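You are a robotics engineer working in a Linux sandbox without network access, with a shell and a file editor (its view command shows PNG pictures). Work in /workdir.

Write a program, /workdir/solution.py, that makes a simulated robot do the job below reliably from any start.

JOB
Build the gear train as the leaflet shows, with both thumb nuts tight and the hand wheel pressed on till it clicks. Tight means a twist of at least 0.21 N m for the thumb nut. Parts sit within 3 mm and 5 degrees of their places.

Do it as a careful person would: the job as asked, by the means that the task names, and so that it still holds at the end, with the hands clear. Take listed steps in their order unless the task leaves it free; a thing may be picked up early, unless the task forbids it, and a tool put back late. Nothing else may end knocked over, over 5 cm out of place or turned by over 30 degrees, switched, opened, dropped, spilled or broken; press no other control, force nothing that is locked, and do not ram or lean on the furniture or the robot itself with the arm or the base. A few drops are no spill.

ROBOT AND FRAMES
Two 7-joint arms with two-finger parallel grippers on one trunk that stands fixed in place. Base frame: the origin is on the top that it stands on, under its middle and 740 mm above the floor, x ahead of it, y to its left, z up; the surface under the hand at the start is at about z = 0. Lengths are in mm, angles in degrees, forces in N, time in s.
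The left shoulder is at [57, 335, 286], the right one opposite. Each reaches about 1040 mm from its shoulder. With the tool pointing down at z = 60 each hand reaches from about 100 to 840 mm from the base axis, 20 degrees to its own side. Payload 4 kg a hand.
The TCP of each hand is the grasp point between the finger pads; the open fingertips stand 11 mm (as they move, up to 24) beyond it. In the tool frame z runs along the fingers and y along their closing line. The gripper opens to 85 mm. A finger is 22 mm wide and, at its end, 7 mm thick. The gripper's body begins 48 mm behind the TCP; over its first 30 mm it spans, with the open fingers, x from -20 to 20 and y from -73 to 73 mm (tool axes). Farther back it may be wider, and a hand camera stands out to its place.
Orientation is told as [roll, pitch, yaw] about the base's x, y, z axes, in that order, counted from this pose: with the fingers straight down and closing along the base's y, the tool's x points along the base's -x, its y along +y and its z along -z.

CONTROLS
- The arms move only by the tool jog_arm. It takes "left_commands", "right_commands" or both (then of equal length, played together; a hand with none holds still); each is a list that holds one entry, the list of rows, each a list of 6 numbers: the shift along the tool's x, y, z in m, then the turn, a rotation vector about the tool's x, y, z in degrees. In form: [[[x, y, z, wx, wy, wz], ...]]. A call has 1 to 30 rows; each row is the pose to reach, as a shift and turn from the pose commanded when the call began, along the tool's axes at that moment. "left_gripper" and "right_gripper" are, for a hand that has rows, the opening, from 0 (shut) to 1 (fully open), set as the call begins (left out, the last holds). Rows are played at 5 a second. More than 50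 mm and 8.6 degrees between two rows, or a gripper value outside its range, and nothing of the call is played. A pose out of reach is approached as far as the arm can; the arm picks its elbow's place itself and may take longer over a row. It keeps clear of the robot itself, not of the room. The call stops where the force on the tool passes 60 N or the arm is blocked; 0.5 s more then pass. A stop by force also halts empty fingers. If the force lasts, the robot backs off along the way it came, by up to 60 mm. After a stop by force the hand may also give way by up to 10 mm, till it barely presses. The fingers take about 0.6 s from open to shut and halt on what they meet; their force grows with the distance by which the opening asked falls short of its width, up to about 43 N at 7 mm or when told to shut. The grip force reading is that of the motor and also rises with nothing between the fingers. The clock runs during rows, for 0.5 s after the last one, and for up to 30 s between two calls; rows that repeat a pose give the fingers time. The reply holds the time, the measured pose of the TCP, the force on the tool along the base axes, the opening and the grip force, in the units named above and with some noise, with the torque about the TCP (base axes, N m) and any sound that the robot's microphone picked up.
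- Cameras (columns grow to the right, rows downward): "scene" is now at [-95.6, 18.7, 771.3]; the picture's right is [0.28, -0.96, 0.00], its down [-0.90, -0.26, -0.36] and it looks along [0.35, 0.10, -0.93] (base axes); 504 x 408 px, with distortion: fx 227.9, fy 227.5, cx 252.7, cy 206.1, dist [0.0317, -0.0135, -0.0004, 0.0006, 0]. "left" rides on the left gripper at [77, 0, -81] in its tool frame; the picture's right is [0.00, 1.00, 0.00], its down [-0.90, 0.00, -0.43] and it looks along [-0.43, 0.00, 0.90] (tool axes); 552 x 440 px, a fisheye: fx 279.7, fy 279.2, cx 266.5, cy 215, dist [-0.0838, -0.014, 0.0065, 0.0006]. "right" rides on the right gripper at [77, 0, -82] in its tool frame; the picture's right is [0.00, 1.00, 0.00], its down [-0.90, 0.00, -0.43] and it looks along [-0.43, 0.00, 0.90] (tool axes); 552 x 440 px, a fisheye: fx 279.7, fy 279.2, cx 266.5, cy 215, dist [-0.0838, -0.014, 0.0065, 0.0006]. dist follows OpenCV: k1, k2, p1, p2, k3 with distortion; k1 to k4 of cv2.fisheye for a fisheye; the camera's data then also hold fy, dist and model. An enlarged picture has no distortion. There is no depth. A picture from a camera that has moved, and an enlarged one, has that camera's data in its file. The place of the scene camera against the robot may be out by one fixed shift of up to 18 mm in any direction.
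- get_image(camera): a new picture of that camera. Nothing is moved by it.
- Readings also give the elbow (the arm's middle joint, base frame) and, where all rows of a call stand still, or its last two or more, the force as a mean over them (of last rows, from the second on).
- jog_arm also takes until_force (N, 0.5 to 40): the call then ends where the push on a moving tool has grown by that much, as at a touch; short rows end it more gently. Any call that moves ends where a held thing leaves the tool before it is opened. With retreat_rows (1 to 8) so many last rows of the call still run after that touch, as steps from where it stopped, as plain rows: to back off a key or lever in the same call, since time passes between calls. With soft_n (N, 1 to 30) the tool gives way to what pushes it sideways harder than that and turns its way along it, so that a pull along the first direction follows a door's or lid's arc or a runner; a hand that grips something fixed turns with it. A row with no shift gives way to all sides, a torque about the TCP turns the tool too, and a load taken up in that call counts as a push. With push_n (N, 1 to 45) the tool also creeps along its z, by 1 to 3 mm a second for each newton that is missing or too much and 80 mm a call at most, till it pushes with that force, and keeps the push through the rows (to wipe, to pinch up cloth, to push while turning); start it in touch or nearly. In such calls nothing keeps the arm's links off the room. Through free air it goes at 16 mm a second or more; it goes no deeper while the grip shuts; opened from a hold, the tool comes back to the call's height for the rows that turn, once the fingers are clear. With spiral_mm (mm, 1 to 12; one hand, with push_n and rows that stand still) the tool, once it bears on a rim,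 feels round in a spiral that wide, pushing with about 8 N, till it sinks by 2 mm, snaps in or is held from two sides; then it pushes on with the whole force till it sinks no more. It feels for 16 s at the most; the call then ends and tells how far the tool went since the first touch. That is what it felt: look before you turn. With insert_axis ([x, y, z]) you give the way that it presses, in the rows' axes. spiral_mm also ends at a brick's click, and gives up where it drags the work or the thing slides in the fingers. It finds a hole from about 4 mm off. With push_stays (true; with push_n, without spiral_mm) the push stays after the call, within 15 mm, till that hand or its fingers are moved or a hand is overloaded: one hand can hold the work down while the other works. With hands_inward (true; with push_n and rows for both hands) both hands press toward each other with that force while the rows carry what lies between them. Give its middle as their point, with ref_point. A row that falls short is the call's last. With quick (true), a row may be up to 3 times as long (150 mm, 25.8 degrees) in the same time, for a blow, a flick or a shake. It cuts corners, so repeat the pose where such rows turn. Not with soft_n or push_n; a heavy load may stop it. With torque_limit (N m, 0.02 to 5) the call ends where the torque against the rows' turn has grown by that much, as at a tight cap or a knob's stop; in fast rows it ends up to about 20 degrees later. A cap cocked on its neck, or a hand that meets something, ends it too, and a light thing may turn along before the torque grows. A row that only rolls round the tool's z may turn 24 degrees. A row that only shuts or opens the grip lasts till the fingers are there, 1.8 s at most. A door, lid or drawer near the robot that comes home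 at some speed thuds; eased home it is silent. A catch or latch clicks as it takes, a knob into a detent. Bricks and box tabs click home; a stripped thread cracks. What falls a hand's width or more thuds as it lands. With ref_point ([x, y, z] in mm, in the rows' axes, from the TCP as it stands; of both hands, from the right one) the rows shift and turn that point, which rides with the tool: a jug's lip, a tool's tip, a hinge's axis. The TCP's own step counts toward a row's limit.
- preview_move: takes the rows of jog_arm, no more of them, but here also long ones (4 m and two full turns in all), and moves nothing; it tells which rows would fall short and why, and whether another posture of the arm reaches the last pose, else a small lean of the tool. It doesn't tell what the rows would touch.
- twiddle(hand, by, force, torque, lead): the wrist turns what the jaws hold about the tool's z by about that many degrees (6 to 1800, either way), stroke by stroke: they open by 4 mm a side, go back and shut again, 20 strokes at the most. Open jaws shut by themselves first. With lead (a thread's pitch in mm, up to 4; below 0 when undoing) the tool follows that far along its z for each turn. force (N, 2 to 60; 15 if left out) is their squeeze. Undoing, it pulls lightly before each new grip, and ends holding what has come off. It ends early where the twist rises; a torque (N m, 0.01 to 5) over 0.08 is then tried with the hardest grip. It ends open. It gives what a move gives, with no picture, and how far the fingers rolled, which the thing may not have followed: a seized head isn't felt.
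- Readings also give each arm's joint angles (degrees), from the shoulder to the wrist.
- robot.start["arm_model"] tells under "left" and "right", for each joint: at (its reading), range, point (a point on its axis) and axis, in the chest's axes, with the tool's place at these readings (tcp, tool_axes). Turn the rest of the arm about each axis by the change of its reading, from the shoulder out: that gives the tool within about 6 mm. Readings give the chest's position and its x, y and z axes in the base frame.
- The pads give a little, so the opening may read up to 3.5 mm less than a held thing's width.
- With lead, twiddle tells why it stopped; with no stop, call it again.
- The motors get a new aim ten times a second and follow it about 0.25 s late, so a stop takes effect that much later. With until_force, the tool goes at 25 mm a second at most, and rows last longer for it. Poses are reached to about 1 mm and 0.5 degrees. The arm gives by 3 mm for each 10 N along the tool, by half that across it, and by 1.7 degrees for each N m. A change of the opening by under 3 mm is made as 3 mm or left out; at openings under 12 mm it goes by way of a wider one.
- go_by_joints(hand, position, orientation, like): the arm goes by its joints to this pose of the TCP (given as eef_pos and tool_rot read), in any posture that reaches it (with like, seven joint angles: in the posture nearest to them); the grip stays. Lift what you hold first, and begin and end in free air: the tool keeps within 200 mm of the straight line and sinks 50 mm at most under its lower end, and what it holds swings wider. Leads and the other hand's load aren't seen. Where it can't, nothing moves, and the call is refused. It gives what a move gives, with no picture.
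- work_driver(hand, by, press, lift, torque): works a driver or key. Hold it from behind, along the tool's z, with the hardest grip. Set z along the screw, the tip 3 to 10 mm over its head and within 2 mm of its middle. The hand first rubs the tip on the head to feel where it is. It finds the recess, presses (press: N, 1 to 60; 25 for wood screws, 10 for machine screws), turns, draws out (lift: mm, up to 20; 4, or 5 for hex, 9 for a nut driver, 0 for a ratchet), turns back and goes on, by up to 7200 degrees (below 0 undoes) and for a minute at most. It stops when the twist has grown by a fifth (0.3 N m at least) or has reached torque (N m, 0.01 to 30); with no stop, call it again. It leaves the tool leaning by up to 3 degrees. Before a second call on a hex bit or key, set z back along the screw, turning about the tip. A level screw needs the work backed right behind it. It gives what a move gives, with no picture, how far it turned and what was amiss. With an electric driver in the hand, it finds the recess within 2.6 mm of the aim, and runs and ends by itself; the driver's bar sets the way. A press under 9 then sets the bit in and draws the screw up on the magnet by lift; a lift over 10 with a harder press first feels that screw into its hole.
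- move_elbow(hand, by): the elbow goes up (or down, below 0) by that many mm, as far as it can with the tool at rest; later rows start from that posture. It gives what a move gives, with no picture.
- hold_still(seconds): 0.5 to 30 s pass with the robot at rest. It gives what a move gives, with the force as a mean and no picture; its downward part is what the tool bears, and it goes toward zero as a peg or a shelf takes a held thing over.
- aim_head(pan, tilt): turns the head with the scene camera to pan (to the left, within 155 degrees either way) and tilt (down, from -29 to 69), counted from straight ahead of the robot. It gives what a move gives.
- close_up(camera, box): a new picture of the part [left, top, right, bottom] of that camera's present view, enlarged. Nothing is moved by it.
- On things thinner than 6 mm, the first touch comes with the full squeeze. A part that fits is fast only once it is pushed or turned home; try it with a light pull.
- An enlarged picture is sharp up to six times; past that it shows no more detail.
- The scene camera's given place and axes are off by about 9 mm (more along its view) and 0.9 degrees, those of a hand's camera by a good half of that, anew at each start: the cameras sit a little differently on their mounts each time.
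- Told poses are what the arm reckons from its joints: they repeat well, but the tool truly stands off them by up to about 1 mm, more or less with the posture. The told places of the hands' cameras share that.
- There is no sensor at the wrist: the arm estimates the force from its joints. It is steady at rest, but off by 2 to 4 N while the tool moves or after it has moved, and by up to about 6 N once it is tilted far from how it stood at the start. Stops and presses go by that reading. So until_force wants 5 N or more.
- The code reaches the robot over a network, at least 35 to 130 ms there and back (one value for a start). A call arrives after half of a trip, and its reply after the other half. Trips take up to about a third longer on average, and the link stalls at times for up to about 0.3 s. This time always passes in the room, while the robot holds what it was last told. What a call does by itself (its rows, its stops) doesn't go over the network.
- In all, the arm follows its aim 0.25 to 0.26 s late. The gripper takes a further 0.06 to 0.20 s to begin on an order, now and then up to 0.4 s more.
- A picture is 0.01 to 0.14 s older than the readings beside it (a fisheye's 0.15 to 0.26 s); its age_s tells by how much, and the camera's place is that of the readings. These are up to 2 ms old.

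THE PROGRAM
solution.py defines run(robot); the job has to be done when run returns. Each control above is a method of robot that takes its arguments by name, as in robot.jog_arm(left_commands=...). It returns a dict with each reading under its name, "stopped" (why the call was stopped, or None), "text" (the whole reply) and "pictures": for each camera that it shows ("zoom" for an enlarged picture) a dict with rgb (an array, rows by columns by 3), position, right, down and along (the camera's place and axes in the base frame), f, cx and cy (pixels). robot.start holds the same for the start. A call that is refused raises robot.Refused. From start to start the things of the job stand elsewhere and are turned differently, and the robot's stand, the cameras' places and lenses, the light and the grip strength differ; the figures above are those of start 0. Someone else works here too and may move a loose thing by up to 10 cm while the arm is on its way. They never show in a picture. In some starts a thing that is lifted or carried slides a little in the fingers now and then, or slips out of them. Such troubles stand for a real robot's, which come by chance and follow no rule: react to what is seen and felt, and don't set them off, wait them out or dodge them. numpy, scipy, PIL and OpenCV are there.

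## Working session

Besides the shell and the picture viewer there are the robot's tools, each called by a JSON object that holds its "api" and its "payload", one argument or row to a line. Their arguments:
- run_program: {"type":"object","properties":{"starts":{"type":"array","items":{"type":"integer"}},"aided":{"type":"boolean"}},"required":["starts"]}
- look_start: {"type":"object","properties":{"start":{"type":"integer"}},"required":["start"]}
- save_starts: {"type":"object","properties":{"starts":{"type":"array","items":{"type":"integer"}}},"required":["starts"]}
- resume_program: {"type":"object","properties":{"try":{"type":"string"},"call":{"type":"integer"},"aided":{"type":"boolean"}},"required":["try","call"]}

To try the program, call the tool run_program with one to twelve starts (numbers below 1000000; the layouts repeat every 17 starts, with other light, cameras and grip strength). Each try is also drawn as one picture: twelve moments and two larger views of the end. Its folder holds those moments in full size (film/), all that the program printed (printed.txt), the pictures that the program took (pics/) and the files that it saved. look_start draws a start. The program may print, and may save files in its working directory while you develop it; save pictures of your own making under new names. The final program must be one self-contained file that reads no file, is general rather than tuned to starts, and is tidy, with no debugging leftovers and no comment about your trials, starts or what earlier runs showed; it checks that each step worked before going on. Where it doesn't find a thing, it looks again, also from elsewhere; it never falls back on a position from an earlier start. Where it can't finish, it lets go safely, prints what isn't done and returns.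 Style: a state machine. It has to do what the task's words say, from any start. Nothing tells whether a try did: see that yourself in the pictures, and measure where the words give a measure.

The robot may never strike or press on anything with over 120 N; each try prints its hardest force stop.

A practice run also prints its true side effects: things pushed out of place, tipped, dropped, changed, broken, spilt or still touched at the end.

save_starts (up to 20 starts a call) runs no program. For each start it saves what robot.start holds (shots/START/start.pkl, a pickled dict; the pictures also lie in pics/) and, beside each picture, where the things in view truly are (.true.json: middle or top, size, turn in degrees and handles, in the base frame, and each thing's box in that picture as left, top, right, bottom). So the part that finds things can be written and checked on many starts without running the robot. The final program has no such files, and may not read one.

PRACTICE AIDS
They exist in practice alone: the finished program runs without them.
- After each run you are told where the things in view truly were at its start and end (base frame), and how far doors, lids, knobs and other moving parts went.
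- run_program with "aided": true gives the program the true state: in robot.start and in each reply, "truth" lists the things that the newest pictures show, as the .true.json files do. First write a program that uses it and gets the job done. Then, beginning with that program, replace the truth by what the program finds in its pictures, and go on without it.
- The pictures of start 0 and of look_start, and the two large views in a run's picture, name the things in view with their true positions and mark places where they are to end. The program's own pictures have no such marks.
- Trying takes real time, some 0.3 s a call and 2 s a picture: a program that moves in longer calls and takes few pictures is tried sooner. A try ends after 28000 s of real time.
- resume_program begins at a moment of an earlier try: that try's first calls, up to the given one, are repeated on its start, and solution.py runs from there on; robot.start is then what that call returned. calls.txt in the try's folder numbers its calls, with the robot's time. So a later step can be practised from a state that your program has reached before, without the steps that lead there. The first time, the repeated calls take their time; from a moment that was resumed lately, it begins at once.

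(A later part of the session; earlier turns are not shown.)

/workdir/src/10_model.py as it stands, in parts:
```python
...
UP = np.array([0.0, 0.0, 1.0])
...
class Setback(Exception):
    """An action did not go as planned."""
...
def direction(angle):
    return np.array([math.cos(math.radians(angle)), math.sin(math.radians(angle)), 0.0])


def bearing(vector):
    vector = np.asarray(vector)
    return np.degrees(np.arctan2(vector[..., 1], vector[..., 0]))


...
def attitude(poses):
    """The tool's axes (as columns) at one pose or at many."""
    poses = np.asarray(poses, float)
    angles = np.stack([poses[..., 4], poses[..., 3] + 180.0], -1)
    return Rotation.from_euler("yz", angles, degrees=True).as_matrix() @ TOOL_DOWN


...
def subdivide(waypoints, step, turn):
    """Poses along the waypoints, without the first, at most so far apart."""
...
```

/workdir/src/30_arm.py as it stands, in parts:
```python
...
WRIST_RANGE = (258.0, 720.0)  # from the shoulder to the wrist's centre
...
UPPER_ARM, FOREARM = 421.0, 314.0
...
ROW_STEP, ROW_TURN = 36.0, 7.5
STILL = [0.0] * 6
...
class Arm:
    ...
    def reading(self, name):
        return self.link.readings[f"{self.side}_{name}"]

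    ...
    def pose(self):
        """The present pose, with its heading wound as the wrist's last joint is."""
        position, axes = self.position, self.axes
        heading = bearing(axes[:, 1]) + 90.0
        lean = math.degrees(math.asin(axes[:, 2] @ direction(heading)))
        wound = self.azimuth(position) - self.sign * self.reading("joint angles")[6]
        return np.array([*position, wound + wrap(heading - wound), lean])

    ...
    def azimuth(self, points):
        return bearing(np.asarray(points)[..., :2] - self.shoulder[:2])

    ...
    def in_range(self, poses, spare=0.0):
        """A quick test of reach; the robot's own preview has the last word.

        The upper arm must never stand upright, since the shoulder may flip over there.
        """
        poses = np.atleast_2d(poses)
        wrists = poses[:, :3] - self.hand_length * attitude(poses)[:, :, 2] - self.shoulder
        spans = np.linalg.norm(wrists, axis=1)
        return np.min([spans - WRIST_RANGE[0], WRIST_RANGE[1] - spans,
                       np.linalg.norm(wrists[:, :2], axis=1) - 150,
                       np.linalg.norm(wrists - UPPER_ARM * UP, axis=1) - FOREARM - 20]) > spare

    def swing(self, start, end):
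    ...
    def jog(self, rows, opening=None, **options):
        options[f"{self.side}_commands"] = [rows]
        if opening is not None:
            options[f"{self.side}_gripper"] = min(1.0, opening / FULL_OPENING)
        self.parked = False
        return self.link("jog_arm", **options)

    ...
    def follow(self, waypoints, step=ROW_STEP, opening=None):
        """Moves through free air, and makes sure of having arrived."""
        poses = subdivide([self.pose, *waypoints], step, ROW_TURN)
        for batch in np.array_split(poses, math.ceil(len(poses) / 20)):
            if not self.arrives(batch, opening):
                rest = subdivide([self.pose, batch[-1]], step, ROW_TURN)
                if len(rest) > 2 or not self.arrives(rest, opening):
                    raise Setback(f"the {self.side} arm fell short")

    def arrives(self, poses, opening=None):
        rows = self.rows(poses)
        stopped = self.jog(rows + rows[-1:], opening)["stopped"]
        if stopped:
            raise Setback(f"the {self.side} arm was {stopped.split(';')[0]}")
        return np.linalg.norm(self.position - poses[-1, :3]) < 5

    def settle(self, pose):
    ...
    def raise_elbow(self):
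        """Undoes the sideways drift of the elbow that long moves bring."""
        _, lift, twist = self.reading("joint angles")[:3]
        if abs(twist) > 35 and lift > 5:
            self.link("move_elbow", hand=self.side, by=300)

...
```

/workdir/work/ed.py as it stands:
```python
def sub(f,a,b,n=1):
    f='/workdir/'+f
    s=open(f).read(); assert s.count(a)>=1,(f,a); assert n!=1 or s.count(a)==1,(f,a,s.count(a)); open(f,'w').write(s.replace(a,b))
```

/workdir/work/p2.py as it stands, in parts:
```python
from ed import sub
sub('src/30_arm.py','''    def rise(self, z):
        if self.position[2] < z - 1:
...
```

```bash
cd /workdir; cp -r src work/src_ctx9; cat work/ed.py; cd work; cat > e10.py <<'E'
from ed import sub
sub('src/30_arm.py','''        """The present pose, with its heading wound as the wrist's last joint is."""
        position, axes = self.position, self.axes
        heading = bearing(axes[:, 1]) + 90.0
        lean = math.degrees(math.asin(axes[:, 2] @ direction(heading)))
        wound = self.azimuth(position) - self.sign * self.reading("joint angles")[6]
''','''        """The present pose, with its heading wound as the wrist's two rolling joints are."""
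        position, axes = self.position, self.axes
        heading = bearing(axes[:, 1]) + 90.0
        lean = math.degrees(math.asin(axes[:, 2] @ direction(heading)))
        wound = self.azimuth(position) - self.sign * sum(self.reading("joint angles")[4::2])
''')
sub('src/30_arm.py','''        The upper arm must never stand upright, since the shoulder may flip over there.
        """
        poses = np.atleast_2d(poses)
        wrists = poses[:, :3] - self.hand_length * attitude(poses)[:, :, 2] - self.shoulder
        spans = np.linalg.norm(wrists, axis=1)
        return np.min([spans - WRIST_RANGE[0], WRIST_RANGE[1] - spans,
                       np.linalg.norm(wrists[:, :2], axis=1) - 150,
                       np.linalg.norm(wrists - UPPER_ARM * UP, axis=1) - FOREARM - 20]) > spare
''','''        The upper arm must never stand upright, nor the hand in line with the forearm,
        since the shoulder or the wrist may flip over there.
        """
        poses = np.atleast_2d(poses)
        hands = self.hand_length * attitude(poses)[:, :, 2]
        wrists = poses[:, :3] - hands - self.shoulder
        spans, reaches = np.linalg.norm(wrists, axis=1), np.linalg.norm(wrists[:, :2], axis=1)
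        cosines = (FOREARM ** 2 + spans ** 2 - UPPER_ARM ** 2) / (2 * FOREARM * spans)
        slopes = np.arcsin(wrists[:, 2] / spans) - np.arccos(cosines.clip(-1, 1))  # of the forearm
        outward = np.sum(hands[:, :2] * wrists[:, :2], axis=1) / reaches
        bends = np.sin(slopes) * outward - np.cos(slopes) * hands[:, 2]
        return np.min([spans - WRIST_RANGE[0], WRIST_RANGE[1] - spans, reaches - 150, bends - 75,
                       np.linalg.norm(wrists - UPPER_ARM * UP, axis=1) - FOREARM - 20]) > spare
''')
sub('src/30_arm.py','''        for batch in np.array_split(poses, math.ceil(len(poses) / 20)):
            if not self.arrives(batch, opening):
                rest = subdivide([self.pose, batch[-1]], step, ROW_TURN)
                if len(rest) > 2 or not self.arrives(rest, opening):
                    raise Setback(f"the {self.side} arm fell short")

    def arrives(self, poses, opening=None):
        rows = self.rows(poses)
        stopped = self.jog(rows + rows[-1:], opening)["stopped"]
        if stopped:
            raise Setback(f"the {self.side} arm was {stopped.split(';')[0]}")
        return np.linalg.norm(self.position - poses[-1, :3]) < 5
''','''        leaning = np.ptp(poses[:, 4]) / 22
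        for batch in np.array_split(poses, math.ceil(max(len(poses) / 20, leaning))):
            if not self.arrives(batch, opening):
                rest = subdivide([self.pose, batch[-1]], step, ROW_TURN)
                if len(rest) > 2 or not self.arrives(rest, opening):
                    raise Setback(f"the {self.side} arm fell short")
            if leaning > 1:
                self.raise_elbow()

    def arrives(self, poses, opening=None):
        """A hand that was left askew is given more than one row to reach the first pose."""
        rows = self.rows(poses)
        lead = np.linspace(STILL, rows[0], 2 + int(np.linalg.norm(rows[0][3:]) / (ROW_TURN + 1)))
        stopped = self.jog(lead[1:-1].tolist() + rows + rows[-1:], opening)["stopped"]
        if stopped:
            raise Setback(f"the {self.side} arm was {stopped.split(';')[0]}")
        return (np.linalg.norm(self.position - poses[-1, :3]) < 5
                and np.allclose(self.axes, attitude(poses[-1]), atol=0.07))
''')
E
python3 e10.py; cd ..; cut -c1-220 runs/036_start232/printed.txt | head -50;  cut -c1-220 runs/036_start233/printed.txt | head -30; cut -c1-220 runs/036_start241/printed.txt | head -40; cut -c1-220 runs/036_start227/printed.txt | head -40
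```

```text
def sub(f,a,b,n=1):
    f='/workdir/'+f
    s=open(f).read(); assert s.count(a)>=1,(f,a); assert n!=1 or s.count(a)==1,(f,a,s.count(a)); open(f,'w').write(s.replace(a,b))
S DROP yellow gear at [ -74. -101.  144.]
E M E R E DROP short spacer at [ -1. 124. 124.]
S E S E S E short spacer: it is nowhere to be seen
S FAILED short spacer
E DROP blue pinion at [263.  48. 163.]
E M blue pinion: the left arm was stopped in row 6 (left hand): the held thing left the tool
E R E M E R E DROP long pillar at [-98.   0. 136.]
E E R DROP long pillar at [ -44. -126.  126.]
E R E DROP thumb nut at [-44.  52. 125.]
E E SLIDE thumb nut carry [26.7 24.7 98.9] 0
thumb nut: the left arm was stopped in row 7 (left hand): the held thing left the tool
E Rt R thumb nut: the left arm was stopped in row 6 (left hand): the held thing left the tool
E R E DROP hand wheel at [125. -83. 128.]
E R hand wheel: the fingers closed to 35.7 mm
E R hand wheel: the fingers closed to 35.3 mm
E R hand wheel: the fingers closed to 35.7 mm
E R hand wheel: the fingers closed to 35.3 mm
E R hand wheel: the fingers closed to 35.7 mm
calls 1331 cpu 118
Traceback (most recent call last):
  File "solution.py", line 2073, in run
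    try: _run(robot)
         ~~~~^^^^^^^
  File "solution.py", line 2007, in run
    Builder(robot).run()
    ~~~~~~~~~~~~~~~~~~^^
  File "solution.py", line 2107, in _frun
    try: state=state()
               ~~~~~^^
  File "solution.py", line 2055, in g
    try: r=f(self)
           ~^^^^^^
  File "solution.py", line 1761, in examine
    self.eyes.examine(part, (
    ~~~~~~~~~~~~~~~~~^^^^^^^^
  File "solution.py", line 1596, in examine
    sights = list(itertools.islice(clear, 3))
  File "solution.py", line 1595, in <genexpr>
    clear = (sight for sight in sights if sight.share_seen(part.solids) > MOSTLY)
                                ^^^^^^
  File "solution.py", line 1594, in <genexpr>
    sights = (self.focus(sight, part.kind, but=part) for sight in sights)
DROP short spacer at [-116.    0.  124.]
E R E SLIDE long pillar align [-1.4 -1.5  0.3] 0
DROP long pillar at [ 98.   1. 137.]
S E S E E S E long pillar: the left arm fell short
long pillar: it is nowhere to be seen
S FAILED long pillar
Not done: long pillar, bearing bridge, thumb nut, thumb nut, hand wheel
calls 660 cpu 107
DROP red gear at [-65.   6. 138.]
S E red gear: the fingers closed to 0.0 mm
S E red gear: the fingers closed to 0.0 mm
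S E red gear: the fingers closed to 0.0 mm
S E red gear: the fingers closed to 0.0 mm
S E red gear: the fingers closed to 0.0 mm
S E red gear: the fingers closed to 0.0 mm
FAILED red gear
E DROP yellow gear at [-194.  153.  145.]
E E DROP green gear at [-136.   40.  146.]
E E DROP long pillar at [-104.  109.  136.]
E E R DROP long pillar at [-257.  126.  132.]
E DROP thumb nut at [   5. -165.  124.]
E DROP thumb nut at [  13. -303.  124.]
E R E R E calls 1009 cpu 87
DROP red gear at [-165.   33.  136.]
E R E SLIDE red gear carry [-76.7 -18.   97.4] 0
red gear: the left arm was stopped in row 5 (left hand): the held thing left the tool
E yellow gear: the right arm was stopped in row 4 (right hand): the held thing left the tool
E DROP short spacer at [-41.  50. 123.]
S E S E S E S E short spacer: it is nowhere to be seen
S FAILED short spacer
E DROP long pillar at [  58. -119.  138.]
E E R DROP long pillar at [ 77. -62. 130.]
E M S E Mt E R E DROP thumb nut at [-68. -50. 124.]
E E M E R SLIDE thumb nut carry [-1.7  1.1 -0.3] 18
E calls 1025 cpu 90
```

```bash
cd /workdir; cat src/60_eyes.py
```

```text
# ---------------------------------------------------------------------------- finding things

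GOOD_MATCH = 0.9            # of an outline with a patch, from which a part is plainly seen
FAIR_MATCH = 0.68
MOSTLY = 0.6                # of a part has to be in sight for it to be judged
SHADES = {SPACER: (1.0, math.inf), PILLAR: (0.0, 0.62)}     # of colourless parts on the grey plate
UNDERSIDES = {NUT: 6.3, WHEEL: 1.5}     # the radius at which the brass neck or the bore shows
HEAD_TILT = 66.0
TILES = grid((90, 440), (-390, 0, 390))     # the middles of the head camera's enlarged pictures
TILE_HALF = (210.0, 230.0)
DARK = ("grey", "black")
NOT_WHITE = ("wood", *DARK)
PLATE_PATTERN = (
    (DARK, grid(range(-115, 116, 23), (-35, 0, 35), PLATE_TOP)),
    (("wood",), rectangle(np.add(PLATE_HALF, 12), 0, 8)),
    (("white", "blue"), grid(range(-100, 101, 20), [STAND_OFFSET], STAND_TOP + 6)))
BRIDGE_PATTERN = (      # about the middle of its ring
    (("blue",), disc((0, 0, 0), 8.5, 12)),
    (("white",), grid(range(-160, 55, 12), (-8, 8))),
    (NOT_WHITE, grid(range(-160, 55, 12), (-19, 19))))
ROUND_PLATE = rectangle((165, 100), PLATE_TOP, 5) + (0, 28, 0)
LEAFLET_SLOPE = np.array([(1, 0, 0), (0, *LEAFLET_RIDGE), (0, 0, 0)])
LEAFLET_FACE = grid((-LEAFLET_HALF_WIDTH, LEAFLET_HALF_WIDTH), (0, 1)) @ LEAFLET_SLOPE
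LEAFLET_PATTERN = (
    (("white",), (rectangle((200, 0.47), 0, 15) + (0, 0.5, 0)) @ LEAFLET_SLOPE),
    (("white", "grey"), grid(range(-180, 181, 30), (0.1, 0.2, 0.5, 0.8)) @ LEAFLET_SLOPE),
    (("wood",), (rectangle((224, 0.54), 0, 15) + (0, 0.5, 0)) @ LEAFLET_SLOPE))


def rated(sights, part):
    quality = np.mean([sight.agreement(part.colours, part.solids) for sight in sights])
    return replace(part, quality=quality)


def best_of(parts):
    return max(parts, key=lambda part: part.quality)


def clearly_better(part, usual):
    return part.quality > usual.quality + np.clip((1 - usual.quality) / 2, 0.015, 0.06)


def refined(sights, part, freely=False):
    """The part laid onto its outline; freely, also in its height and its tilt."""
    def changed(changes):
        return part.moved(changes[:3], *changes[3:])

    turns = part.directed
    spreads = np.array([10, 10, 8 * freely, 15 * turns, 8 * turns * freely]) + 0.01
    changes = fit(sights, part.colours, lambda changes: changed(changes).solids, spreads,
                  (10, 6, 6, 6))
    return rated(sights, changed(changes))


def lies(kind, tilts):
    """The ways in which a round part may lie at these tilts, on a level of height 0."""
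    for tilt, yaw in itertools.product(tilts, range(0, 360, 20)):
        part = Part(kind, np.zeros(3), yaw, tilt)
        if part.directed or yaw == 0:
            yield part.moved(-part.middle * (1, 1, 0) - part.bottom * UP)


def likeliest(sights, parts, freely=False):
    """The best of the ways that a part may lie; it has to beat a level first one clearly."""
    first = refined(sights, parts[0], freely)
    if first.quality > GOOD_MATCH and len(sights) == 1:
        return first
    likely = cheapest(parts[1:], lambda part: -rated(sights, part).quality)[:3]
    best = best_of(refined(sights, part, freely) for part in likely)
    return best if first.directed or best.fallen and clearly_better(best, first) else first


def bridge_at(sights, pixel, z):
    """The bridge at a height, with its blue ring at a pixel of the first sight."""
    place = sights[0].on_level([pixel], z + BRIDGE.height)
    ring, _ = sights[0].match(BRIDGE_PATTERN, place, range(0, 360, 2))
    foot = to_base(ring, (-BRIDGE_RING, 0, -BRIDGE.height))
    return rated(sights, refined(sights[:1], Part(BRIDGE, foot, ring[3])))


def sighted(sights, part):
    """Where the lines of sight through the patches nearest to a part meet."""
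    weights, sums = 0.001 * np.eye(3), 0.001 * part.middle
    for sight in sights:
        seen = [sight.on_level(pixel, part.middle[2])
                for pixel, area in sight.patches(part.kind.colours, part.middle[2])
                if area > part.kind.radius ** 2]
        for point in sorted(seen, key=lambda point: distance(point, part.middle))[:1]:
            ray = (point - sight.position) / np.linalg.norm(point - sight.position)
            across = np.eye(3) - np.outer(ray, ray)
            weights, sums = weights + across, sums + across @ point
    return np.linalg.solve(weights, sums)


def contrast(sight, image, part, first, second):
    """How bright an image is at some points of a part's top, against some others."""
    image, top = cv2.blur(np.float32(image), (3, 3)), part.kind.height * UP
    pixels = (sight.project(part.place(points + top)) for points in (first, second))
    first, second = (np.median(sight.sample(image, some)) + 5 for some in pixels)
    return first / second


def shade(sight, part):
    """How bright the top of a part is against what shows beside it."""
    return contrast(sight, sight.rgb.mean(2), part, disc((0, 0, 0), part.kind.radius - 1.5, 48),
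                    grid((-6, 0, 6), (-16, 16)))


def roughness(sight, part):
    """How uneven the brightness is round a gear's hub."""
    image, scale = np.log(np.float32(sight.rgb[..., 1]) + 10), sight.scale(part.middle)
    fine, coarse = (cv2.GaussianBlur(image, (0, 0), width * scale) for width in (0.5, 1.2))
    points = np.concatenate([disc(part.middle, radius) for radius in range(8, 17)])
    return np.median(sight.sample(np.abs(fine - coarse), sight.project(points)))


def shows_underside(sights, part):
    """Tells the sides of the parts that have much the same outline upside down.

    The green gear then shows its small teeth; a nut or the wheel is less red near its axis.
    """
    part = refined(sights, part, freely=True)
    if part.kind is GREEN:
        return np.median([roughness(sight, part) for sight in sights]) > 0.018
    rings = [disc((0, 0, 0), radius) for radius in (UNDERSIDES[part.kind], part.kind.radius - 2.5)]
    return np.median([contrast(sight, sight.rgb[..., 0], part, *rings) for sight in sights]) < 0.82


def register(sights, plate, mount, spreads):
    """The camera's mount and the plate's placement that best explain sights of the plate.

    The spreads are those of the camera's place, of its axes and of the plate's place.
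    """
    def placement(changes):
        return plate + np.insert(changes[6:], 2, 0)

    def outline(changes):
        for sight in sights:
            sight.remount(mount + changes[:6])
        return [to_base(placement(changes), slab(PLATE_HALF, 4, PLATE_TOP, 9))]

    spreads = np.repeat(spreads, 3) * np.r_[np.ones(8), 0.2] + 0.001
    changes = fit(sights, DARK, outline, spreads, (18, 12, 8, 4, 2, 1.5, 1))
    return mount + changes[:6], placement(changes)


def near(sight, pattern, rough, name):
    """A thing's placement, in a closer sight than the one that gave its rough placement."""
    places = rough[:3] + grid(range(-36, 37, 3), range(-36, 37, 3))
    placement, score = sight.match(pattern, places, rough[3] + np.arange(-9, 10, 1.5))
    if score < 0.3:
        raise Setback(f"the {name} is not to be seen")
    return placement


class Eyes:
    """Finds things in the cameras' pictures, and keeps the bench up to date."""

    def __init__(self, link, bench):
        self.link, self.bench = link, bench
        self.mount = np.zeros(6)    # of the head's camera
        self.whole = None           # its whole view
        self.woods = {name: wood_colour(picture["rgb"])
                      for name, picture in link.robot.start["pictures"].items()}

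    def sight(self, camera, picture, mount):
        """A picture sorted by colour, against the table's colour in it or in the one before."""
        self.woods[camera] = wood_colour(picture["rgb"], self.woods[camera])
        return Sight(picture, mount, self.woods[camera])

    def head_sight(self, points):
        sight = self.sight("scene", enlarge(self.link, "scene", self.whole, points), self.mount)
        return sight.without([solid for arm in self.bench.arms for solid in arm.solids])

    def hand_sight(self, arm, points):
        fingers = [(radius * BALL + centre) @ arm.axes.T + arm.position
                   for *centre, radius in hand_spheres(arm.opening) if centre[2] > -80]
        return self.sight(arm.side, arm.picture(points), arm.mount).without(fingers, 1.5)

    # ------------------------------------------------------------------ the fixed things

    def survey(self, pan):
        self.link("aim_head", pan=pan, tilt=HEAD_TILT)
        self.link("hold_still", seconds=0.5)
        self.mount = np.zeros(6)
        picture = self.link("get_image", camera="scene")["pictures"]["scene"]
        self.whole = self.sight("scene", picture, self.mount)
        rough, _ = self.whole.match(PLATE_PATTERN, grid(range(60, 650, 12), range(-500, 501, 12)),
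                                    range(0, 360, 9))
        sight = self.head_sight(to_base(rough, ROUND_PLATE))
        rough = near(sight, PLATE_PATTERN, rough, "plate")
        _, plate = register([sight], rough, self.mount, (0, 0, 10))
        self.bench.plate, self.bench.leaflet = plate, self.find_leaflet(plate)

    def find_leaflet(self, plate):
        """It stands behind the plate and faces the same way."""
        places = to_base(plate, grid(range(-252, 253, 6), range(110, 400, 6)))
        rough, _ = self.whole.match(LEAFLET_PATTERN, places, plate[3] + np.arange(-12, 13, 2))
        sight = self.head_sight(to_base(rough, LEAFLET_FACE * 1.2 - (0, 40, 0)))
        rough = near(sight, LEAFLET_PATTERN, rough, "leaflet")

        def placement(changes):
            return rough + np.insert(changes, 2, 0)

        return placement(fit([sight], ("white",),
                             lambda changes: [to_base(placement(changes), LEAFLET_FACE)],
                             (10, 10, 2), (10, 5, 3)))

    def calibrate(self, arm, sights):
        """Finds both the plate and how the camera sits on the hand, from sights all round it."""
        if len(sights) < 3:
            raise Setback(f"the {arm.side} hand cannot look round the base plate")
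        rough = [near(sight, PLATE_PATTERN, self.bench.plate, "plate") for sight in sights]
        arm.mount, arm.plate = register(sights, np.mean(rough, 0), arm.mount, (4, 0.7, 10))

    def anchor(self, plate):
        """Corrects the head's camera by the plate as the hands have found it."""
        sight = self.head_sight(to_base(self.bench.plate, ROUND_PLATE))
        shift = sight.told_axes @ (plate - self.bench.plate)[:3]
        self.mount, _ = register([sight], plate, self.mount + np.r_[shift, 0, 0, 0], (10, 0.9, 0))
        self.whole.remount(self.mount)
        self.bench.plate, self.bench.leaflet = plate, self.find_leaflet(plate)

    # ------------------------------------------------------------------ the loose parts

    def look_round(self):
        self.bench.tiles = [self.head_sight(middle + rectangle(TILE_HALF, 0)) for middle in TILES]
        self.update(self.bench.tiles)

    def blind_spots(self):
        """The places on the table that the robot's own shoulders and trunk hide from the head."""
        eye = self.whole.position
        hiders = [arm.shoulder + 50 * UP for arm in self.bench.arms] + [BRACKET.max(0) * (1, 0, 1)]
        return [eye + (hider - eye) * eye[2] / (eye[2] - hider[2]) for hider in hiders]

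    def focus(self, sight, kind, but=None):
        """The sight without the known things that could hide a part or be taken for one."""
        bench = self.bench
        solids = [solid for part in bench.parts if part is not but for solid in part.solids]
        if kind is not BRIDGE:
            solids += [solid for part in bench.mounted for solid in part.solids] + bench.pins()
        if kind is SPACER:
            solids += bench.fixtures()
        return sight.without(solids, 2.0).without(bench.scenery(), 5.0)

    def update(self, sights):
        for kind in self.bench.wanted():
            for sight in sights:
                self.follow(sight, kind)
                self.discover(self.focus(sight, kind), kind)

    def follow(self, sight, kind):
        """Finds the known parts again, or forgets them where their places are seen empty."""
        for part in self.bench.loose(kind):
            own = self.focus(sight, kind, but=part)
            if own.share_seen(part.solids) > MOSTLY:
                self.bench.parts.remove(part)
                if part.checked or kind is BRIDGE:
                    self.take_in(own, refined([own], part))
                else:
                    self.take_in(own, self.round_part(own, kind, own.project(part.middle)))

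    def discover(self, sight, kind):
        if kind is not BRIDGE:
            for pixel, area in sight.patches(kind.colours, kind.centre):
                if kind.radius ** 2 < area < 4 * kind.radius * (kind.height + kind.radius):
                    self.take_in(sight, self.round_part(sight, kind, pixel))
        elif not self.bench.loose(BRIDGE):
            for part in cheapest(list(self.bridges([sight])), lambda part: -part.quality)[:1]:
                self.take_in(sight, part)

    def take_in(self, sight, part):
        known = any(distance(other.middle, part.middle) < 12
                    for other in self.bench.loose(part.kind))
        if (not known and part.quality > FAIR_MATCH and self.bench.holds(part.foot)
                and sight.share_seen(part.solids) > MOSTLY):
            self.bench.parts.append(part)

    def round_part(self, sight, kind, pixel):
        floor = self.bench.floor(sight.on_level(pixel, kind.centre))
        return likeliest([sight], [
            lie.moved(sight.on_level(pixel, floor + lie.middle[2]) - lie.middle)
            for lie in lies(kind, (0, *kind.falls))])

    def bridges(self, sights):
        """The bridge, at its likeliest height, for each blue patch that might be its ring."""
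        for pixel, area in sights[0].patches(("blue",), STAND_TOP):
            if 120 < area < 1200:
                part = bridge_at(sights, pixel, STAND_TOP)
                if len(sights) > 1 or part.quality > 0.3 and not self.bench.rests_plainly(part):
                    part = best_of(bridge_at(sights, pixel, z) for z in range(0, 80, 15))
                yield part

    def examine(self, part, sights):
        """Finds from the first three clear sights how a part lies, and how high."""
        sights = (self.focus(sight, part.kind, but=part) for sight in sights)
        clear = (sight for sight in sights if sight.share_seen(part.solids) > MOSTLY)
        sights = list(itertools.islice(clear, 3))
        self.bench.parts.remove(part)
        if len(sights) == 1:
            part = refined(sights, part)
        elif sights and part.kind is BRIDGE:
            part = best_of([rated(sights, part), *self.bridges(sights)])
            part = refined(sights, part, freely=True)
        elif sights:
            part = self.lying(sights, part.kind, sighted(sights, part))
        if part.quality > FAIR_MATCH:
            self.bench.parts.append(replace(part, checked=True))

    def lying(self, sights, kind, middle):
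        """A round part that rests on the level, unless it is clearly propped on something."""
        falls, tilts = (0, *kind.falls), range(0, 181, 20)
        if kind in (GREEN, *UNDERSIDES):
            order = -1 if shows_underside(sights, Part(kind, middle - kind.centre * UP)) else 1
            falls, tilts = falls[::order][:-1], tilts[::order][:-3]
        below = at_height(middle, self.bench.floor(middle))
        resting = likeliest(sights, [lie.moved(below) for lie in lies(kind, falls)])
        propped = likeliest(sights, [lie.moved(middle - lie.middle) for lie in lies(kind, tilts)],
                            freely=True)
        sunk = clearances(self.bench.fixture_blocks(0), resting.points).min() < -3
        return propped if sunk or clearly_better(propped, resting) else resting

    def part_on_pin(self, arm, step):
        """The step's part at whatever height it sits on its pin; None if it is not there."""
        kind = step.kind
        part = Part(kind, to_base(arm.plate, (step.station, 0, step.seat)), arm.plate[3])
        sight = self.hand_sight(arm, np.concatenate([part.points, disc(part.middle, 55)]))
        if kind in SHADES:
            return part if SHADES[kind][0] < shade(sight, part) < SHADES[kind][1] else None
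        part = best_of(rated([sight], part.moved(rise * UP)) for rise in range(-3, 60, 3))
        shift = fit([sight], kind.colours, lambda shift: part.moved(shift).solids,
                    (0.05, 0.05, 5), (6, 6, 6))
        part = rated([sight], part.moved(shift))
        return replace(part, checked=True) if part.quality > 0.5 else None
```

```bash
cd /workdir; grep -n -B14 "fingers closed to 35.7" runs/036_start232/detail.txt | grep -v preview | head -40 | cut -c1-250; echo; grep -n -A60 "^DROP" runs/036_start241/detail.txt | grep -v preview | head -100 | cut -c1-220
```

```text
1823-   move_elbow [ 54.9  23.8 -18.1 116.2  10.4  41.6  92.1] 
1824-  plan right [113.9  27.7   8.2] [427.9   0.    5.   21.4  16.    0.    0. ] 65 [151.7 144.5   0. ]
1825-APPROACH hand wheel cpu 109
1826-  1169 2179.5 r [111.9  24.1 127.7  68.    0.2] w38.0/0 F[ 1.9  0.1 -1.3] {'right_gripper': 0.44000000000000006}   | [111.0, 20.0, 15.0] rel [ -4.5   0.5 112.7] tilt 52 z [-10.0, 40.0]
1827-   pic 263 right
1828-  1172 2181.7 r [113.2  23.8 123.7  68.1   0.2] w38.0/0 F[ 0.8 -1.1 -0.4]    | [111.0, 20.0, 15.0] rel [ -4.7  -0.8 108.7] tilt 52 z [-10.0, 40.0]
1829-  1173 2185.0 r [113.3  24.2  71.   68.5   0. ] w37.6/0 F[-0.4 -1.4 -0.2] {'until_force': 9.0}   | [111.0, 20.0, 15.0] rel [-4.8 -0.7 56. ] tilt 52 z [-10.0, 40.0]
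1830-   pic 264 right
1831-   part hand wheel [114.3  28.7   8.2] yaw 249 tilt 55 q 0.95 checked | err [ 0.   0.3 -0.5] tilt 52
1832-GRASP hand wheel cpu 110
1833-  1176 2187.2 r [112.5  24.   71.4  68.5   0. ] w38.0/0 F[ 0.6 -1.3 -0.9]    | [111.0, 20.0, 15.0] rel [-4.3 -0.  56.4] tilt 52 z [-10.0, 40.0]
1834-  1177 2188.1 r [112.4  25.2  71.2  69.   -0.1] w37.6/0 F[ 0.5 -0.9 -0.4]    | [111.0, 20.0, 15.0] rel [-5.3  0.9 56.2] tilt 52 z [-10.0, 40.0]
1835-  1178 2191.1 r [112.4  24.6  27.5  69.   -0.2] w37.6/0 F[ 0.  -1.  -0.2] {'until_force': 9.0}   | [111.0, 20.0, 15.0] rel [-4.8  0.4 12.5] tilt 52 z [-10.0, 40.0]
1836-  1179 2192.6 r [112.4  24.6  27.6  69.   -0.2] w35.7/38 F[-0.1 -1.   0.3] {'right_gripper': 0.0}   | [110.0, 20.0, 15.0] rel [-5.1 -0.5 12.6] tilt 53 z [-10.0, 39.0]
1837:SETBACK the fingers closed to 35.7 mm
--
1910-CHOOSE_GRASP hand wheel cpu 113
1911-   move_elbow [ 48.4  25.3 -27.1 115.8  16.3  42.8  86.1] 
1912-  plan right [113.5  27.8   8.2] [428.    0.    5.   21.4  16.    0.    0. ] 65 [151.7 144.5   0. ]
1913-APPROACH hand wheel cpu 113
1914-  1239 2289.9 r [112.1  24.2 127.4  68.1   0.2] w37.6/0 F[ 0.6 -1.  -0.6] {'right_gripper': 0.44000000000000006}   | [110.0, 20.0, 15.0] rel [ -5.1  -0.8 112.4] tilt 52 z [-10.0, 40.0]
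1915-   pic 285 right
1916-  1242 2292.1 r [112.3  24.6 123.   68.6  -0.2] w37.6/0 F[ 0.6 -0.8 -1.4]    | [110.0, 20.0, 15.0] rel [ -4.7  -1.  108. ] tilt 52 z [-10.0, 40.0]
1917-  1243 2295.4 r [112.6  24.7  71.8  68.6  -0.2] w37.6/0 F[ 0.1 -0.3 -0.6] {'until_force': 9.0}   | [110.0, 20.0, 15.0] rel [-5.1 -1.  56.8] tilt 52 z [-10.0, 40.0]
1918-   pic 286 right
1919-   part hand wheel [114.   28.7   8.2] yaw 249 tilt 55 q 0.96 checked | err [ 0.8  0.3 -0.5] tilt 52
1920-GRASP hand wheel cpu 114
1921-  1246 2297.6 r [112.7  24.6  72.1  68.6   0.1] w37.6/0 F[ 1.1 -0.3 -0.5]    | [110.0, 20.0, 15.0] rel [-5.4 -0.5 57.1] tilt 52 z [-10.0, 40.0]
1922-  1247 2300.8 r [112.5  24.4  28.   68.6   0.1] w37.6/0 F[ 0.5 -0.8 -1. ] {'until_force': 9.0}   | [110.0, 20.0, 15.0] rel [-5.  -0.7 13. ] tilt 52 z [-10.0, 40.0]
1923-  1248 2302.3 r [112.5  24.3  28.1  68.6   0.1] w35.7/38 F[ 0.8 -1.  -0.4] {'right_gripper': 0.0}   | [110.0, 20.0, 15.0] rel [-4.9 -0.7 13.1] tilt 53 z [-10.0, 40.0]
1924:SETBACK the fingers closed to 35.7 mm
--
1998-CHOOSE_GRASP hand wheel cpu 117
1999-   move_elbow [ 56.7  23.6 -16.5 116.2  10.2  41.7  92.5] 
2000-  plan right [113.5  27.8   8.2] [427.7   0.    5.   21.4  16.    0.    0. ] 65 [151.7 144.5   0. ]
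2001-APPROACH hand wheel cpu 118
2002-  1309 2404.3 r [111.8  23.3 127.8  67.5   0.1] w37.6/0 F[ 0.3 -0.3  0. ] {'right_gripper': 0.44000000000000006}   | [110.0, 20.0, 15.0] rel [ -3.9  -0.2 112.8] tilt 52 z [-10.0, 40.0]
2003-   pic 307 right
2004-  1312 2406.5 r [113.5  24.9 122.9  68.    0. ] w37.6/0 F[ 1.2 -1.1  0.8]    | [110.0, 20.0, 15.0] rel [ -5.9  -1.  107.9] tilt 52 z [-10.0, 40.0]
2005-  1313 2409.8 r [113.6  24.7  71.7  68.    0. ] w37.6/0 F[ 0.8 -1.9 -0.3] {'until_force': 9.0}   | [110.0, 20.0, 15.0] rel [-5.7 -1.4 56.7] tilt 52 z [-10.0, 40.0]

89:DROP
90-RECOVER red gear cpu 8
91-TAKE_STOCK red gear cpu 8
92-  81 149.0 r [448.8  28.  320.3  48.7   6. ] w85.2/0 F[ 0.  -0.7 -1.6] {'right_gripper': 1.0}   | [304.0, 299.0, 21.0] rel [  76.1 -288.2  308.4] tilt 157 z [-11.0, 53.0]
93-  82 152.7 r [ 507.5 -435.5  319.6  -10.1    3.3] w85.2/0 F[ 1. -1.  0.] {'right_gripper': 1.0}   | [304.0, 299.0, 21.0] rel [-345.8 -686.9  280.4] tilt 157 z [-11.0, 53.0]
94-  83 156.5 r [ 124.3 -693.9  321.3  -79.8    0.1] w85.2/0 F[ 0.  -0.6  0.3] {'right_gripper': 1.0}   | [304.0, 299.0, 21.0] rel [-945.9 -353.2  298. ] tilt 157 z [-11.0, 53.0]
95-   parked right [-58.6   8.6  25.4  95.2  -3.7  77.    4.8]
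96-   pic 23 scene
97-   pic 24 scene
98-   pic 25 scene
99-   pic 26 scene
100-   pic 27 scene
101-   pic 28 scene
102-   part hand wheel [ 173.4 -151.5   -0. ] yaw 0 tilt 0 q 0.96  | err [ 2.4  1.5 -0. ] tilt 0
103-   part bearing bridge [313.9 201.4  16. ] yaw 262 tilt -0 q 0.77  | err [ 1.9 -0.6 -0. ] tilt 0
104-   part thumb nut [ 49.8 199.5  -0. ] yaw -0 tilt 0 q 0.99  | err [ 1.8 -1.5 -0.5] tilt 0
105-   part thumb nut [323.2   6.5  -0. ] yaw 0 tilt 0 q 1.00  | err [ 1.2  1.5 -0.5] tilt 0
106-   part blue pinion [375.7  96.9  -0. ] yaw -0 tilt -0 q 0.93  | err [ 2.7  0.9 -0. ] tilt 0
107-   part long pillar [354.4 305.2  -0. ] yaw -0 tilt -0 q 1.00  | err [0.4 0.2 0.5] tilt 0
108-   part long pillar [357.5 139.9  -0. ] yaw -0 tilt 0 q 1.00  | err [ 0.5 -0.1  0.5] tilt 0
109-   part long pillar [309.1 261.5   9. ] yaw 127 tilt 90 q 0.69  | err [-57.8 -26.4 -12. ] tilt 0
110-   part short spacer [139.6 326.   -0. ] yaw -0 tilt -0 q 0.97  | err [ 1.6 -1.  -0. ] tilt 0
111-FIND red gear cpu 9
112-SEARCH red gear cpu 9
113-   pic 29 scene
114-   pic 30 scene
115-   pic 31 scene
116-   pic 32 scene
117-   pic 33 scene
118-   pic 34 scene
119-   move_elbow [-38.6  10.6  50.2  95.7  -8.1  77.6   9.9] 
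120-  97 164.4 l [174.3 660.1 302.1   7.5   0. ] w85.2/0 F[0.4 0.2 1.2] {'left_gripper': 1.0}   | [304.0, 299.0, 21.0] rel [ 81.5 374.9 281.1] tilt 157 z [-11.0, 53.0]
121-  98 167.5 l [333.8 366.3 179.9   7.5   0. ] w85.2/0 F[-0.1 -0.5  1.3] {'left_gripper': 1.0}   | [304.0, 299.0, 21.0] rel [-38.3  62.8 158.9] tilt 157 z [-11.0, 53.0]
122-   pic 35 left
123-  101 172.2 l [335.5 332.6 179.6  78.1   0.2] w85.2/0 F[ 0.7 -0.3  0.7] {'left_gripper': 1.0}   | [304.0, 299.0, 21.0] rel [-39.9 -24.2 158.4] tilt 157 z [-11.0, 53.0]
124-   pic 36 left
125-  104 177.9 l [123.8 694.9 319.9  79.8  -0.2] w85.2/0 F[ 0.  -1.4  0.4] {'left_gripper': 1.0}   | [304.0, 299.0, 21.0] rel [-356.7  246.4  301. ] tilt 157 z [-11.0, 53.0]
126-   move_elbow [-44.1  10.1  43.8  95.5  -7.3  77.5   9.2] 
127-   parked left [-44.1  10.1  43.8  95.5  -7.3  77.5   9.2]
128-  106 182.6 r [ 392.7 -346.6  251.7    1.3   -0. ] w85.2/0 F[-1.6 -2.1 -0.6] {'right_gripper': 1.0}   | [304.0, 299.0, 21.0] rel [ -74.  -647.   231.8] tilt 157 z [-11.0, 53.0]
129-  107 186.1 r [139.3 -34.9 179.1  83.4  -0.3] w85.2/0 F[ 1.2  0.6 -0.1] {'right_gripper': 1.0}   | [304.0, 299.0, 21.0] rel [351.4 125.  156.5] tilt 157 z [-11.0, 53.0]
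130-   pic 37 right
131-   move_elbow [ 49.3  12.3 -29.6 121.4   8.2  48.4  -0.5] 
132-  111 191.8 r [175.9 -15.8 179.6 153.4  -0.1] w85.2/0 F[ 0.9 -0.5  0.6] {'right_gripper': 1.0}   | [304.0, 299.0, 21.0] rel [ 26.7 338.6 159.1] tilt 157 z [-11.0, 53.0]
133-   pic 38 right
134-   move_elbow [ 46.3  15.7 -28.6 116.8   9.9  49.7  72.9] 
135-  115 199.5 r [175.7 -15.7 250.4  36.5  -0.1] w85.2/0 F[-0.5 -1.9 -1.4] {'right_gripper': 1.0}   | [304.0, 299.0, 21.0] rel [ 290.7 -175.9  229.5] tilt 157 z [-11.0, 53.0]
136-  116 203.5 r [175.7 -16.  319.7 -79.6  -0. ] w85.2/0 F[-1.6 -0.3 -0.8] {'right_gripper': 1.0}   | [304.0, 299.0, 21.0] rel [-286.7 -181.5  299.7] tilt 157 z [-11.0, 53.0]
137-  117 207.2 r [ 409.7 -363.   319.8  -80.1   -0.2] w85.2/0 F[ 0.2  0.  -0.4] {'right_gripper': 1.0}   | [304.0, 299.0, 21.0] rel [-669.3  -10.7  301.1] tilt 157 z [-11.0, 53.0]
138-  118 211.0 r [ 123.  -693.2  321.2  -80.     0. ] w85.2/0 F[-0.3 -1.2 -1.8] {'right_gripper': 1.0}   | [304.0, 299.0, 21.0] rel [-945.7 -349.5  301.4] tilt 157 z [-11.0, 53.0]
139-   move_elbow [-35.3  10.9  54.9  96.   -9.3  77.8  11.7] 
140-   parked right [-35.3  10.9  54.9  96.   -9.3  77.8  11.7]
141-   move_elbow [-44.1  10.1  43.8  95.5  -7.3  77.5   9.2] 
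142-  121 215.3 l [177.7 579.  179.2  64.9   0. ] w85.2/0 F[ 0.  -1.1  1. ] {'left_gripper': 1.0}   | [304.0, 299.0, 21.0] rel [-200.   234.5  156.2] tilt 157 z [-11.0, 53.0]
143-   pic 39 left
144-  124 219.8 l [207.7 561.4 179.9 134.7  -0.2] w85.2/0 F[-0.7  0.5 -0.2] {'left_gripper': 1.0}   | [304.0, 299.0, 21.0] rel [-253.7 -115.6  160.2] tilt 157 z [-11.0, 53.0]
145-   pic 40 left
146-   move_elbow [-21.9   6.6  39.8 127.8  -5.9  47.5 -69. ] 
147-  128 225.0 l [307.3 439.8 180.   60.9   0.3] w85.2/0 F[ 0.5 -0.6  0.5] {'left_gripper': 1.0}   | [304.0, 299.0, 21.0] rel [-125.5   65.6  158.3] tilt 157 z [-11.0, 53.0]
148-  129 227.8 l [333.3 300.  179.9  -6.5  -0.2] w85.2/0 F[0.  0.3 0.5] {'left_gripper': 1.0}   | [304.0, 299.0, 21.0] rel [-28.4   4.  159. ] tilt 157 z [-11.0, 53.0]
149-   pic 41 left
--
559:DROP
560-RECOVER yellow gear cpu 52
561-TAKE_STOCK yellow gear cpu 52
562-  410 652.3 l [370.1 434.8 320.5  80.1  -0.1] w85.2/0 F[ 0.3 -1.4  0.8] {'left_gripper': 1.0}   | [368.0, 407.0, 20.0] rel [-27.2   2.7 300.5] tilt 0 z [0.0, 40.0]
563-  411 655.7 l [124.8 693.6 320.5  79.9   0.1] w85.2/0 F[-0.7 -0.8 -0.2] {'left_gripper': 1.0}   | [368.0, 407.0, 20.0] rel [-240.   289.2  300.6] tilt 0 z [0.0, 40.0]
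564-   parked left [-67.5   8.5  15.   95.   -2.3  76.8   2.9]
565-   pic 148 scene
566-   pic 149 scene
567-   pic 150 scene
568-   pic 151 scene
569-   pic 152 scene
570-   pic 153 scene
571-   part short spacer [339.4 284.    7.5] yaw 160 tilt 90 q 0.90  | err [196.7 -41.3   2.5] tilt 0
572-   part green gear [226.  459.1  -0. ] yaw -0 tilt -0 q 0.96  | err [-1.  -0.9 -0. ] tilt 0
573-   part yellow gear [368.5 407.1   0. ] yaw 0 tilt -0 q 0.99  | err [0.5 0.1 0. ] tilt 0
574-   part hand wheel [ 173.4 -151.5   -0. ] yaw 0 tilt 0 q 0.96  | err [ 2.4  1.5 -0. ] tilt 0
575-   part bearing bridge [313.9 201.4  16. ] yaw 262 tilt -0 q 0.82  | err [ 1.9 -0.6 -0. ] tilt 0
576-   part thumb nut [ 49.8 199.5  -0. ] yaw -0 tilt 0 q 0.99  | err [ 1.8 -1.5 -0.5] tilt 0
577-   part thumb nut [323.2   6.5  -0. ] yaw 0 tilt 0 q 1.00  | err [ 1.2  1.5 -0.5] tilt 0
578-   part blue pinion [375.7  96.9  -0. ] yaw -0 tilt -0 q 0.93  | err [ 2.7  0.9 -0. ] tilt 0
579-   part long pillar [354.4 305.3  -0. ] yaw -0 tilt -0 q 1.00  | err [0.4 0.3 0.5] tilt 0
580-   part long pillar [357.5 140.   -0. ] yaw -0 tilt 0 q 1.00  | err [ 0.5 -0.   0.5] tilt 0
581-   part long pillar [310.1 260.2   9. ] yaw 127 tilt 90 q 0.69  | err [-56.8 -27.5 -12. ] tilt 0
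582-   part short spacer [139.6 325.9  -0. ] yaw -0 tilt -0 q 0.96  | err [ 1.6 -1.1 -0. ] tilt 0
583-FIND yellow gear cpu 54
584-EXAMINE yellow gear cpu 54
585-  418 660.5 l [271.1 597.9 228.6   5.7  -0. ] w85.2/0 F[-0.4 -0.4  0.7] {'left_gripper': 1.0}   | [368.0, 407.0, 20.0] rel [ 77.5 199.9 208.3] tilt 0 z [0.0, 40.0]
586-  419 663.4 l [359.6 441.2 128.3 -76.1   0. ] w85.2/0 F[-1.3  0.4  0.3] {'left_gripper': 1.0}   | [368.0, 407.0, 20.0] rel [ 35.2  -0.1 108.3] tilt 0 z [0.0, 40.0]
587-   pic 154 left
588-  422 668.1 l [334.5 399.1 127.7  14.    0. ] w85.2/0 F[0.5 0.7 0.7] {'left_gripper': 1.0}   | [368.0, 407.0, 20.0] rel [ 34.4   0.3 107.7] tilt 0 z [0.0, 40.0]
589-   pic 155 left
590-  425 672.7 l [376.7 373.  128.1 104.    0.3] w85.2/0 F[0.8 0.5 0.6] {'left_gripper': 1.0}   | [368.0, 407.0, 20.0] rel [ 34.5  -0.2 108.3] tilt 0 z [0.0, 40.0]
591-   pic 156 left
592-   part yellow gear [368.2 406.4  -0. ] yaw 0 tilt -0 q 0.93 checked | err [ 0.2 -0.6 -0. ] tilt 0
593-FIND yellow gear cpu 55
594-CHOOSE_GRASP yellow gear cpu 55
595-  plan left [368.2 406.4  -0. ] [405.1   0.   22.   15.   16.    0.    0. ] -70 [165.6 -10.6   0. ]
596-APPROACH yellow gear cpu 55
```

```bash
cd /workdir; grep -n -E "part red|plan |SETBACK|^EXAMINE" runs/036_start241/detail.txt | head -30 | cut -c1-220; grep -n -B22 -m1 "fingers closed to 0" runs/036_start241/detail.txt | grep -v preview | cut -c1-200
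```

```text
59:   part red gear [330.6 368.3  -0. ] yaw -0 tilt -0 q 0.95  | err [ 0.6  0.3 -0. ] tilt 0
71:  plan right [330.6 368.3  -0. ] [435.1  10.   14.   15.   16.    0.    0. ] 90 [105.4 139.4   0. ]
81:   part red gear [330.7 366.6  -0. ] yaw -0 tilt -0 q 0.93  | err [ 0.7 -1.4 -0. ] tilt 0
150:   part red gear [291.2 292.6   0. ] yaw -0 tilt 0 q 0.96  | err [-12.8  -6.4  -1. ] tilt 157
152:EXAMINE red gear cpu 16
164:   part red gear [305.3 292.1  33.9] yaw 0 tilt -0 q 0.90 checked | err [ 1.3 -6.9 32.9] tilt 157
168:  plan right [305.3 292.1  33.9] [435.1   0.   14.   15.   16.    0.    0. ] 90 None
175:   part red gear [305.9 293.   33.9] yaw 0 tilt 0 q 0.77 checked | err [ 1.9 -6.  32.9] tilt 157
181:SETBACK the fingers closed to 0.0 mm
220:   part red gear [300.8 287.2   0. ] yaw 0 tilt -0 q 0.98  | err [ -3.2 -11.8  -1. ] tilt 157
222:EXAMINE red gear cpu 22
229:   part red gear [305.6 292.4  35.7] yaw -0 tilt 0 q 0.90 checked | err [ 1.6 -6.6 34.7] tilt 157
232:  plan right [305.6 292.4  35.7] [405.1   0.   14.   15.   16.    0.    0. ] 90 None
239:   part red gear [305.4 296.   35.7] yaw -0 tilt 0 q 0.79 checked | err [ 1.4 -3.  34.7] tilt 157
245:SETBACK the fingers closed to 0.0 mm
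284:   part red gear [301.4 286.9   0. ] yaw 0 tilt -0 q 0.99  | err [ -2.6 -12.1  -1. ] tilt 157
286:EXAMINE red gear cpu 28
293:   part red gear [305.4 292.3  34.6] yaw 0 tilt 0 q 0.90 checked | err [ 1.4 -6.7 33.6] tilt 157
296:  plan right [305.4 292.3  34.6] [465.1   0.   14.   15.   16.    0.    0. ] 90 None
303:   part red gear [305.4 292.3  34.6] yaw 0 tilt 0 q 0.90 checked | err [ 1.4 -6.7 33.6] tilt 157
308:SETBACK the fingers closed to 0.0 mm
347:   part red gear [301.2 287.5   0. ] yaw -0 tilt 0 q 0.98  | err [ -2.8 -11.5  -1. ] tilt 157
349:EXAMINE red gear cpu 34
356:   part red gear [305.5 292.4  35.1] yaw -0 tilt 0 q 0.90 checked | err [ 1.5 -6.6 34.1] tilt 157
359:  plan right [305.5 292.4  35.1] [375.1   0.   14.   15.   16.    0.    0. ] 90 None
366:   part red gear [307.1 293.8  35.1] yaw -0 tilt 0 q 0.85 checked | err [ 3.1 -5.2 34.1] tilt 157
371:SETBACK the fingers closed to 0.0 mm
409:   part red gear [300.6 287.2   0. ] yaw 0 tilt 0 q 0.98  | err [ -3.4 -11.8  -1. ] tilt 157
411:EXAMINE red gear cpu 40
418:   part red gear [305.4 292.3  35.1] yaw 0 tilt -0 q 0.89 checked | err [ 1.4 -6.7 34.1] tilt 157
159-   pic 42 right
160-  139 249.8 r [279.3 259.8 128.   69.7   0. ] w85.2/0 F[-1.2 -0.9 -1.3] {'right_gripper': 1.0}   | [304.0, 299.0, 21.0] rel [ 45.3   9.6 107. ] tilt 157 z [-11.0, 53.0]
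161-   pic 43 right
162-  142 254.5 r [324.1 280.  128.2 159.7  -0.1] w85.2/0 F[-0.1 -0.9 -0.9] {'right_gripper': 1.0}   | [304.0, 299.0, 21.0] rel [ 25.6  10.8 107.2] tilt 157 z [-11.0, 53.0]
163-   pic 44 right
164-   part red gear [305.3 292.1  33.9] yaw 0 tilt -0 q 0.90 checked | err [ 1.3 -6.9 32.9] tilt 157
165-FIND red gear cpu 17
166-CHOOSE_GRASP red gear cpu 17
167-   move_elbow [64.2 58.7 -7.3 44.   6.6 77.6 90.3] 
168-  plan right [305.3 292.1  33.9] [435.1   0.   14.   15.   16.    0.    0. ] 90 None
169-APPROACH red gear cpu 17
170-  146 261.7 r [305.3 291.8 127.5  75.   -0.1] w30.8/0 F[ 0.3 -0.2  0.3] {'right_gripper': 0.36470588235294116}   | [304.0, 299.0, 21.0] rel [  6.8  -2.7 106.5] tilt 157 z [-11.0, 53.0]
171-   pic 45 right
172-  149 264.2 r [305.7 294.4 122.7  75.   -0.1] w30.8/0 F[ 1.1 -0.5 -0.4]    | [304.0, 299.0, 21.0] rel [  4.2  -2.5 101.7] tilt 157 z [-11.0, 53.0]
173-  150 265.7 r [305.9 293.7 109.9  75.   -0.1] w30.8/0 F[ 0.9  0.1 -0.3] {'until_force': 9.0}   | [304.0, 299.0, 21.0] rel [ 4.8 -2.9 88.9] tilt 157 z [-11.0, 53.0]
174-   pic 46 right
175-   part red gear [305.9 293.   33.9] yaw 0 tilt 0 q 0.77 checked | err [ 1.9 -6.  32.9] tilt 157
176-GRASP red gear cpu 18
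177-  153 268.1 r [305.8 293.7 109.9  75.1   0.1] w30.8/0 F[-0.9  0.  -1. ]    | [304.0, 299.0, 21.0] rel [ 4.5 -3.6 88.9] tilt 157 z [-11.0, 53.0]
178-  154 269.1 r [305.9 292.7 110.   75.1   0.1] w30.8/0 F[-1.4  0.9  0.7]    | [304.0, 299.0, 21.0] rel [ 5.4 -3.9 89. ] tilt 157 z [-11.0, 53.0]
179-  155 271.8 r [305.9 293.4  72.1  75.1   0.1] w30.8/0 F[ 0.5 -0.8  1.3] {'until_force': 9.0}   | [304.0, 299.0, 21.0] rel [ 4.8 -3.5 51.1] tilt 157 z [-11.0, 53.0]
180-  156 273.6 r [306.  293.4  72.1  75.1   0.1] w0.0/35 F[ 0.8 -1.2 -1.3] {'right_gripper': 0.0}   | [304.0, 299.0, 21.0] rel [ 4.8 -3.6 51.1] tilt 157 z [-11.0, 53.0]
181:SETBACK the fingers closed to 0.0 mm
```

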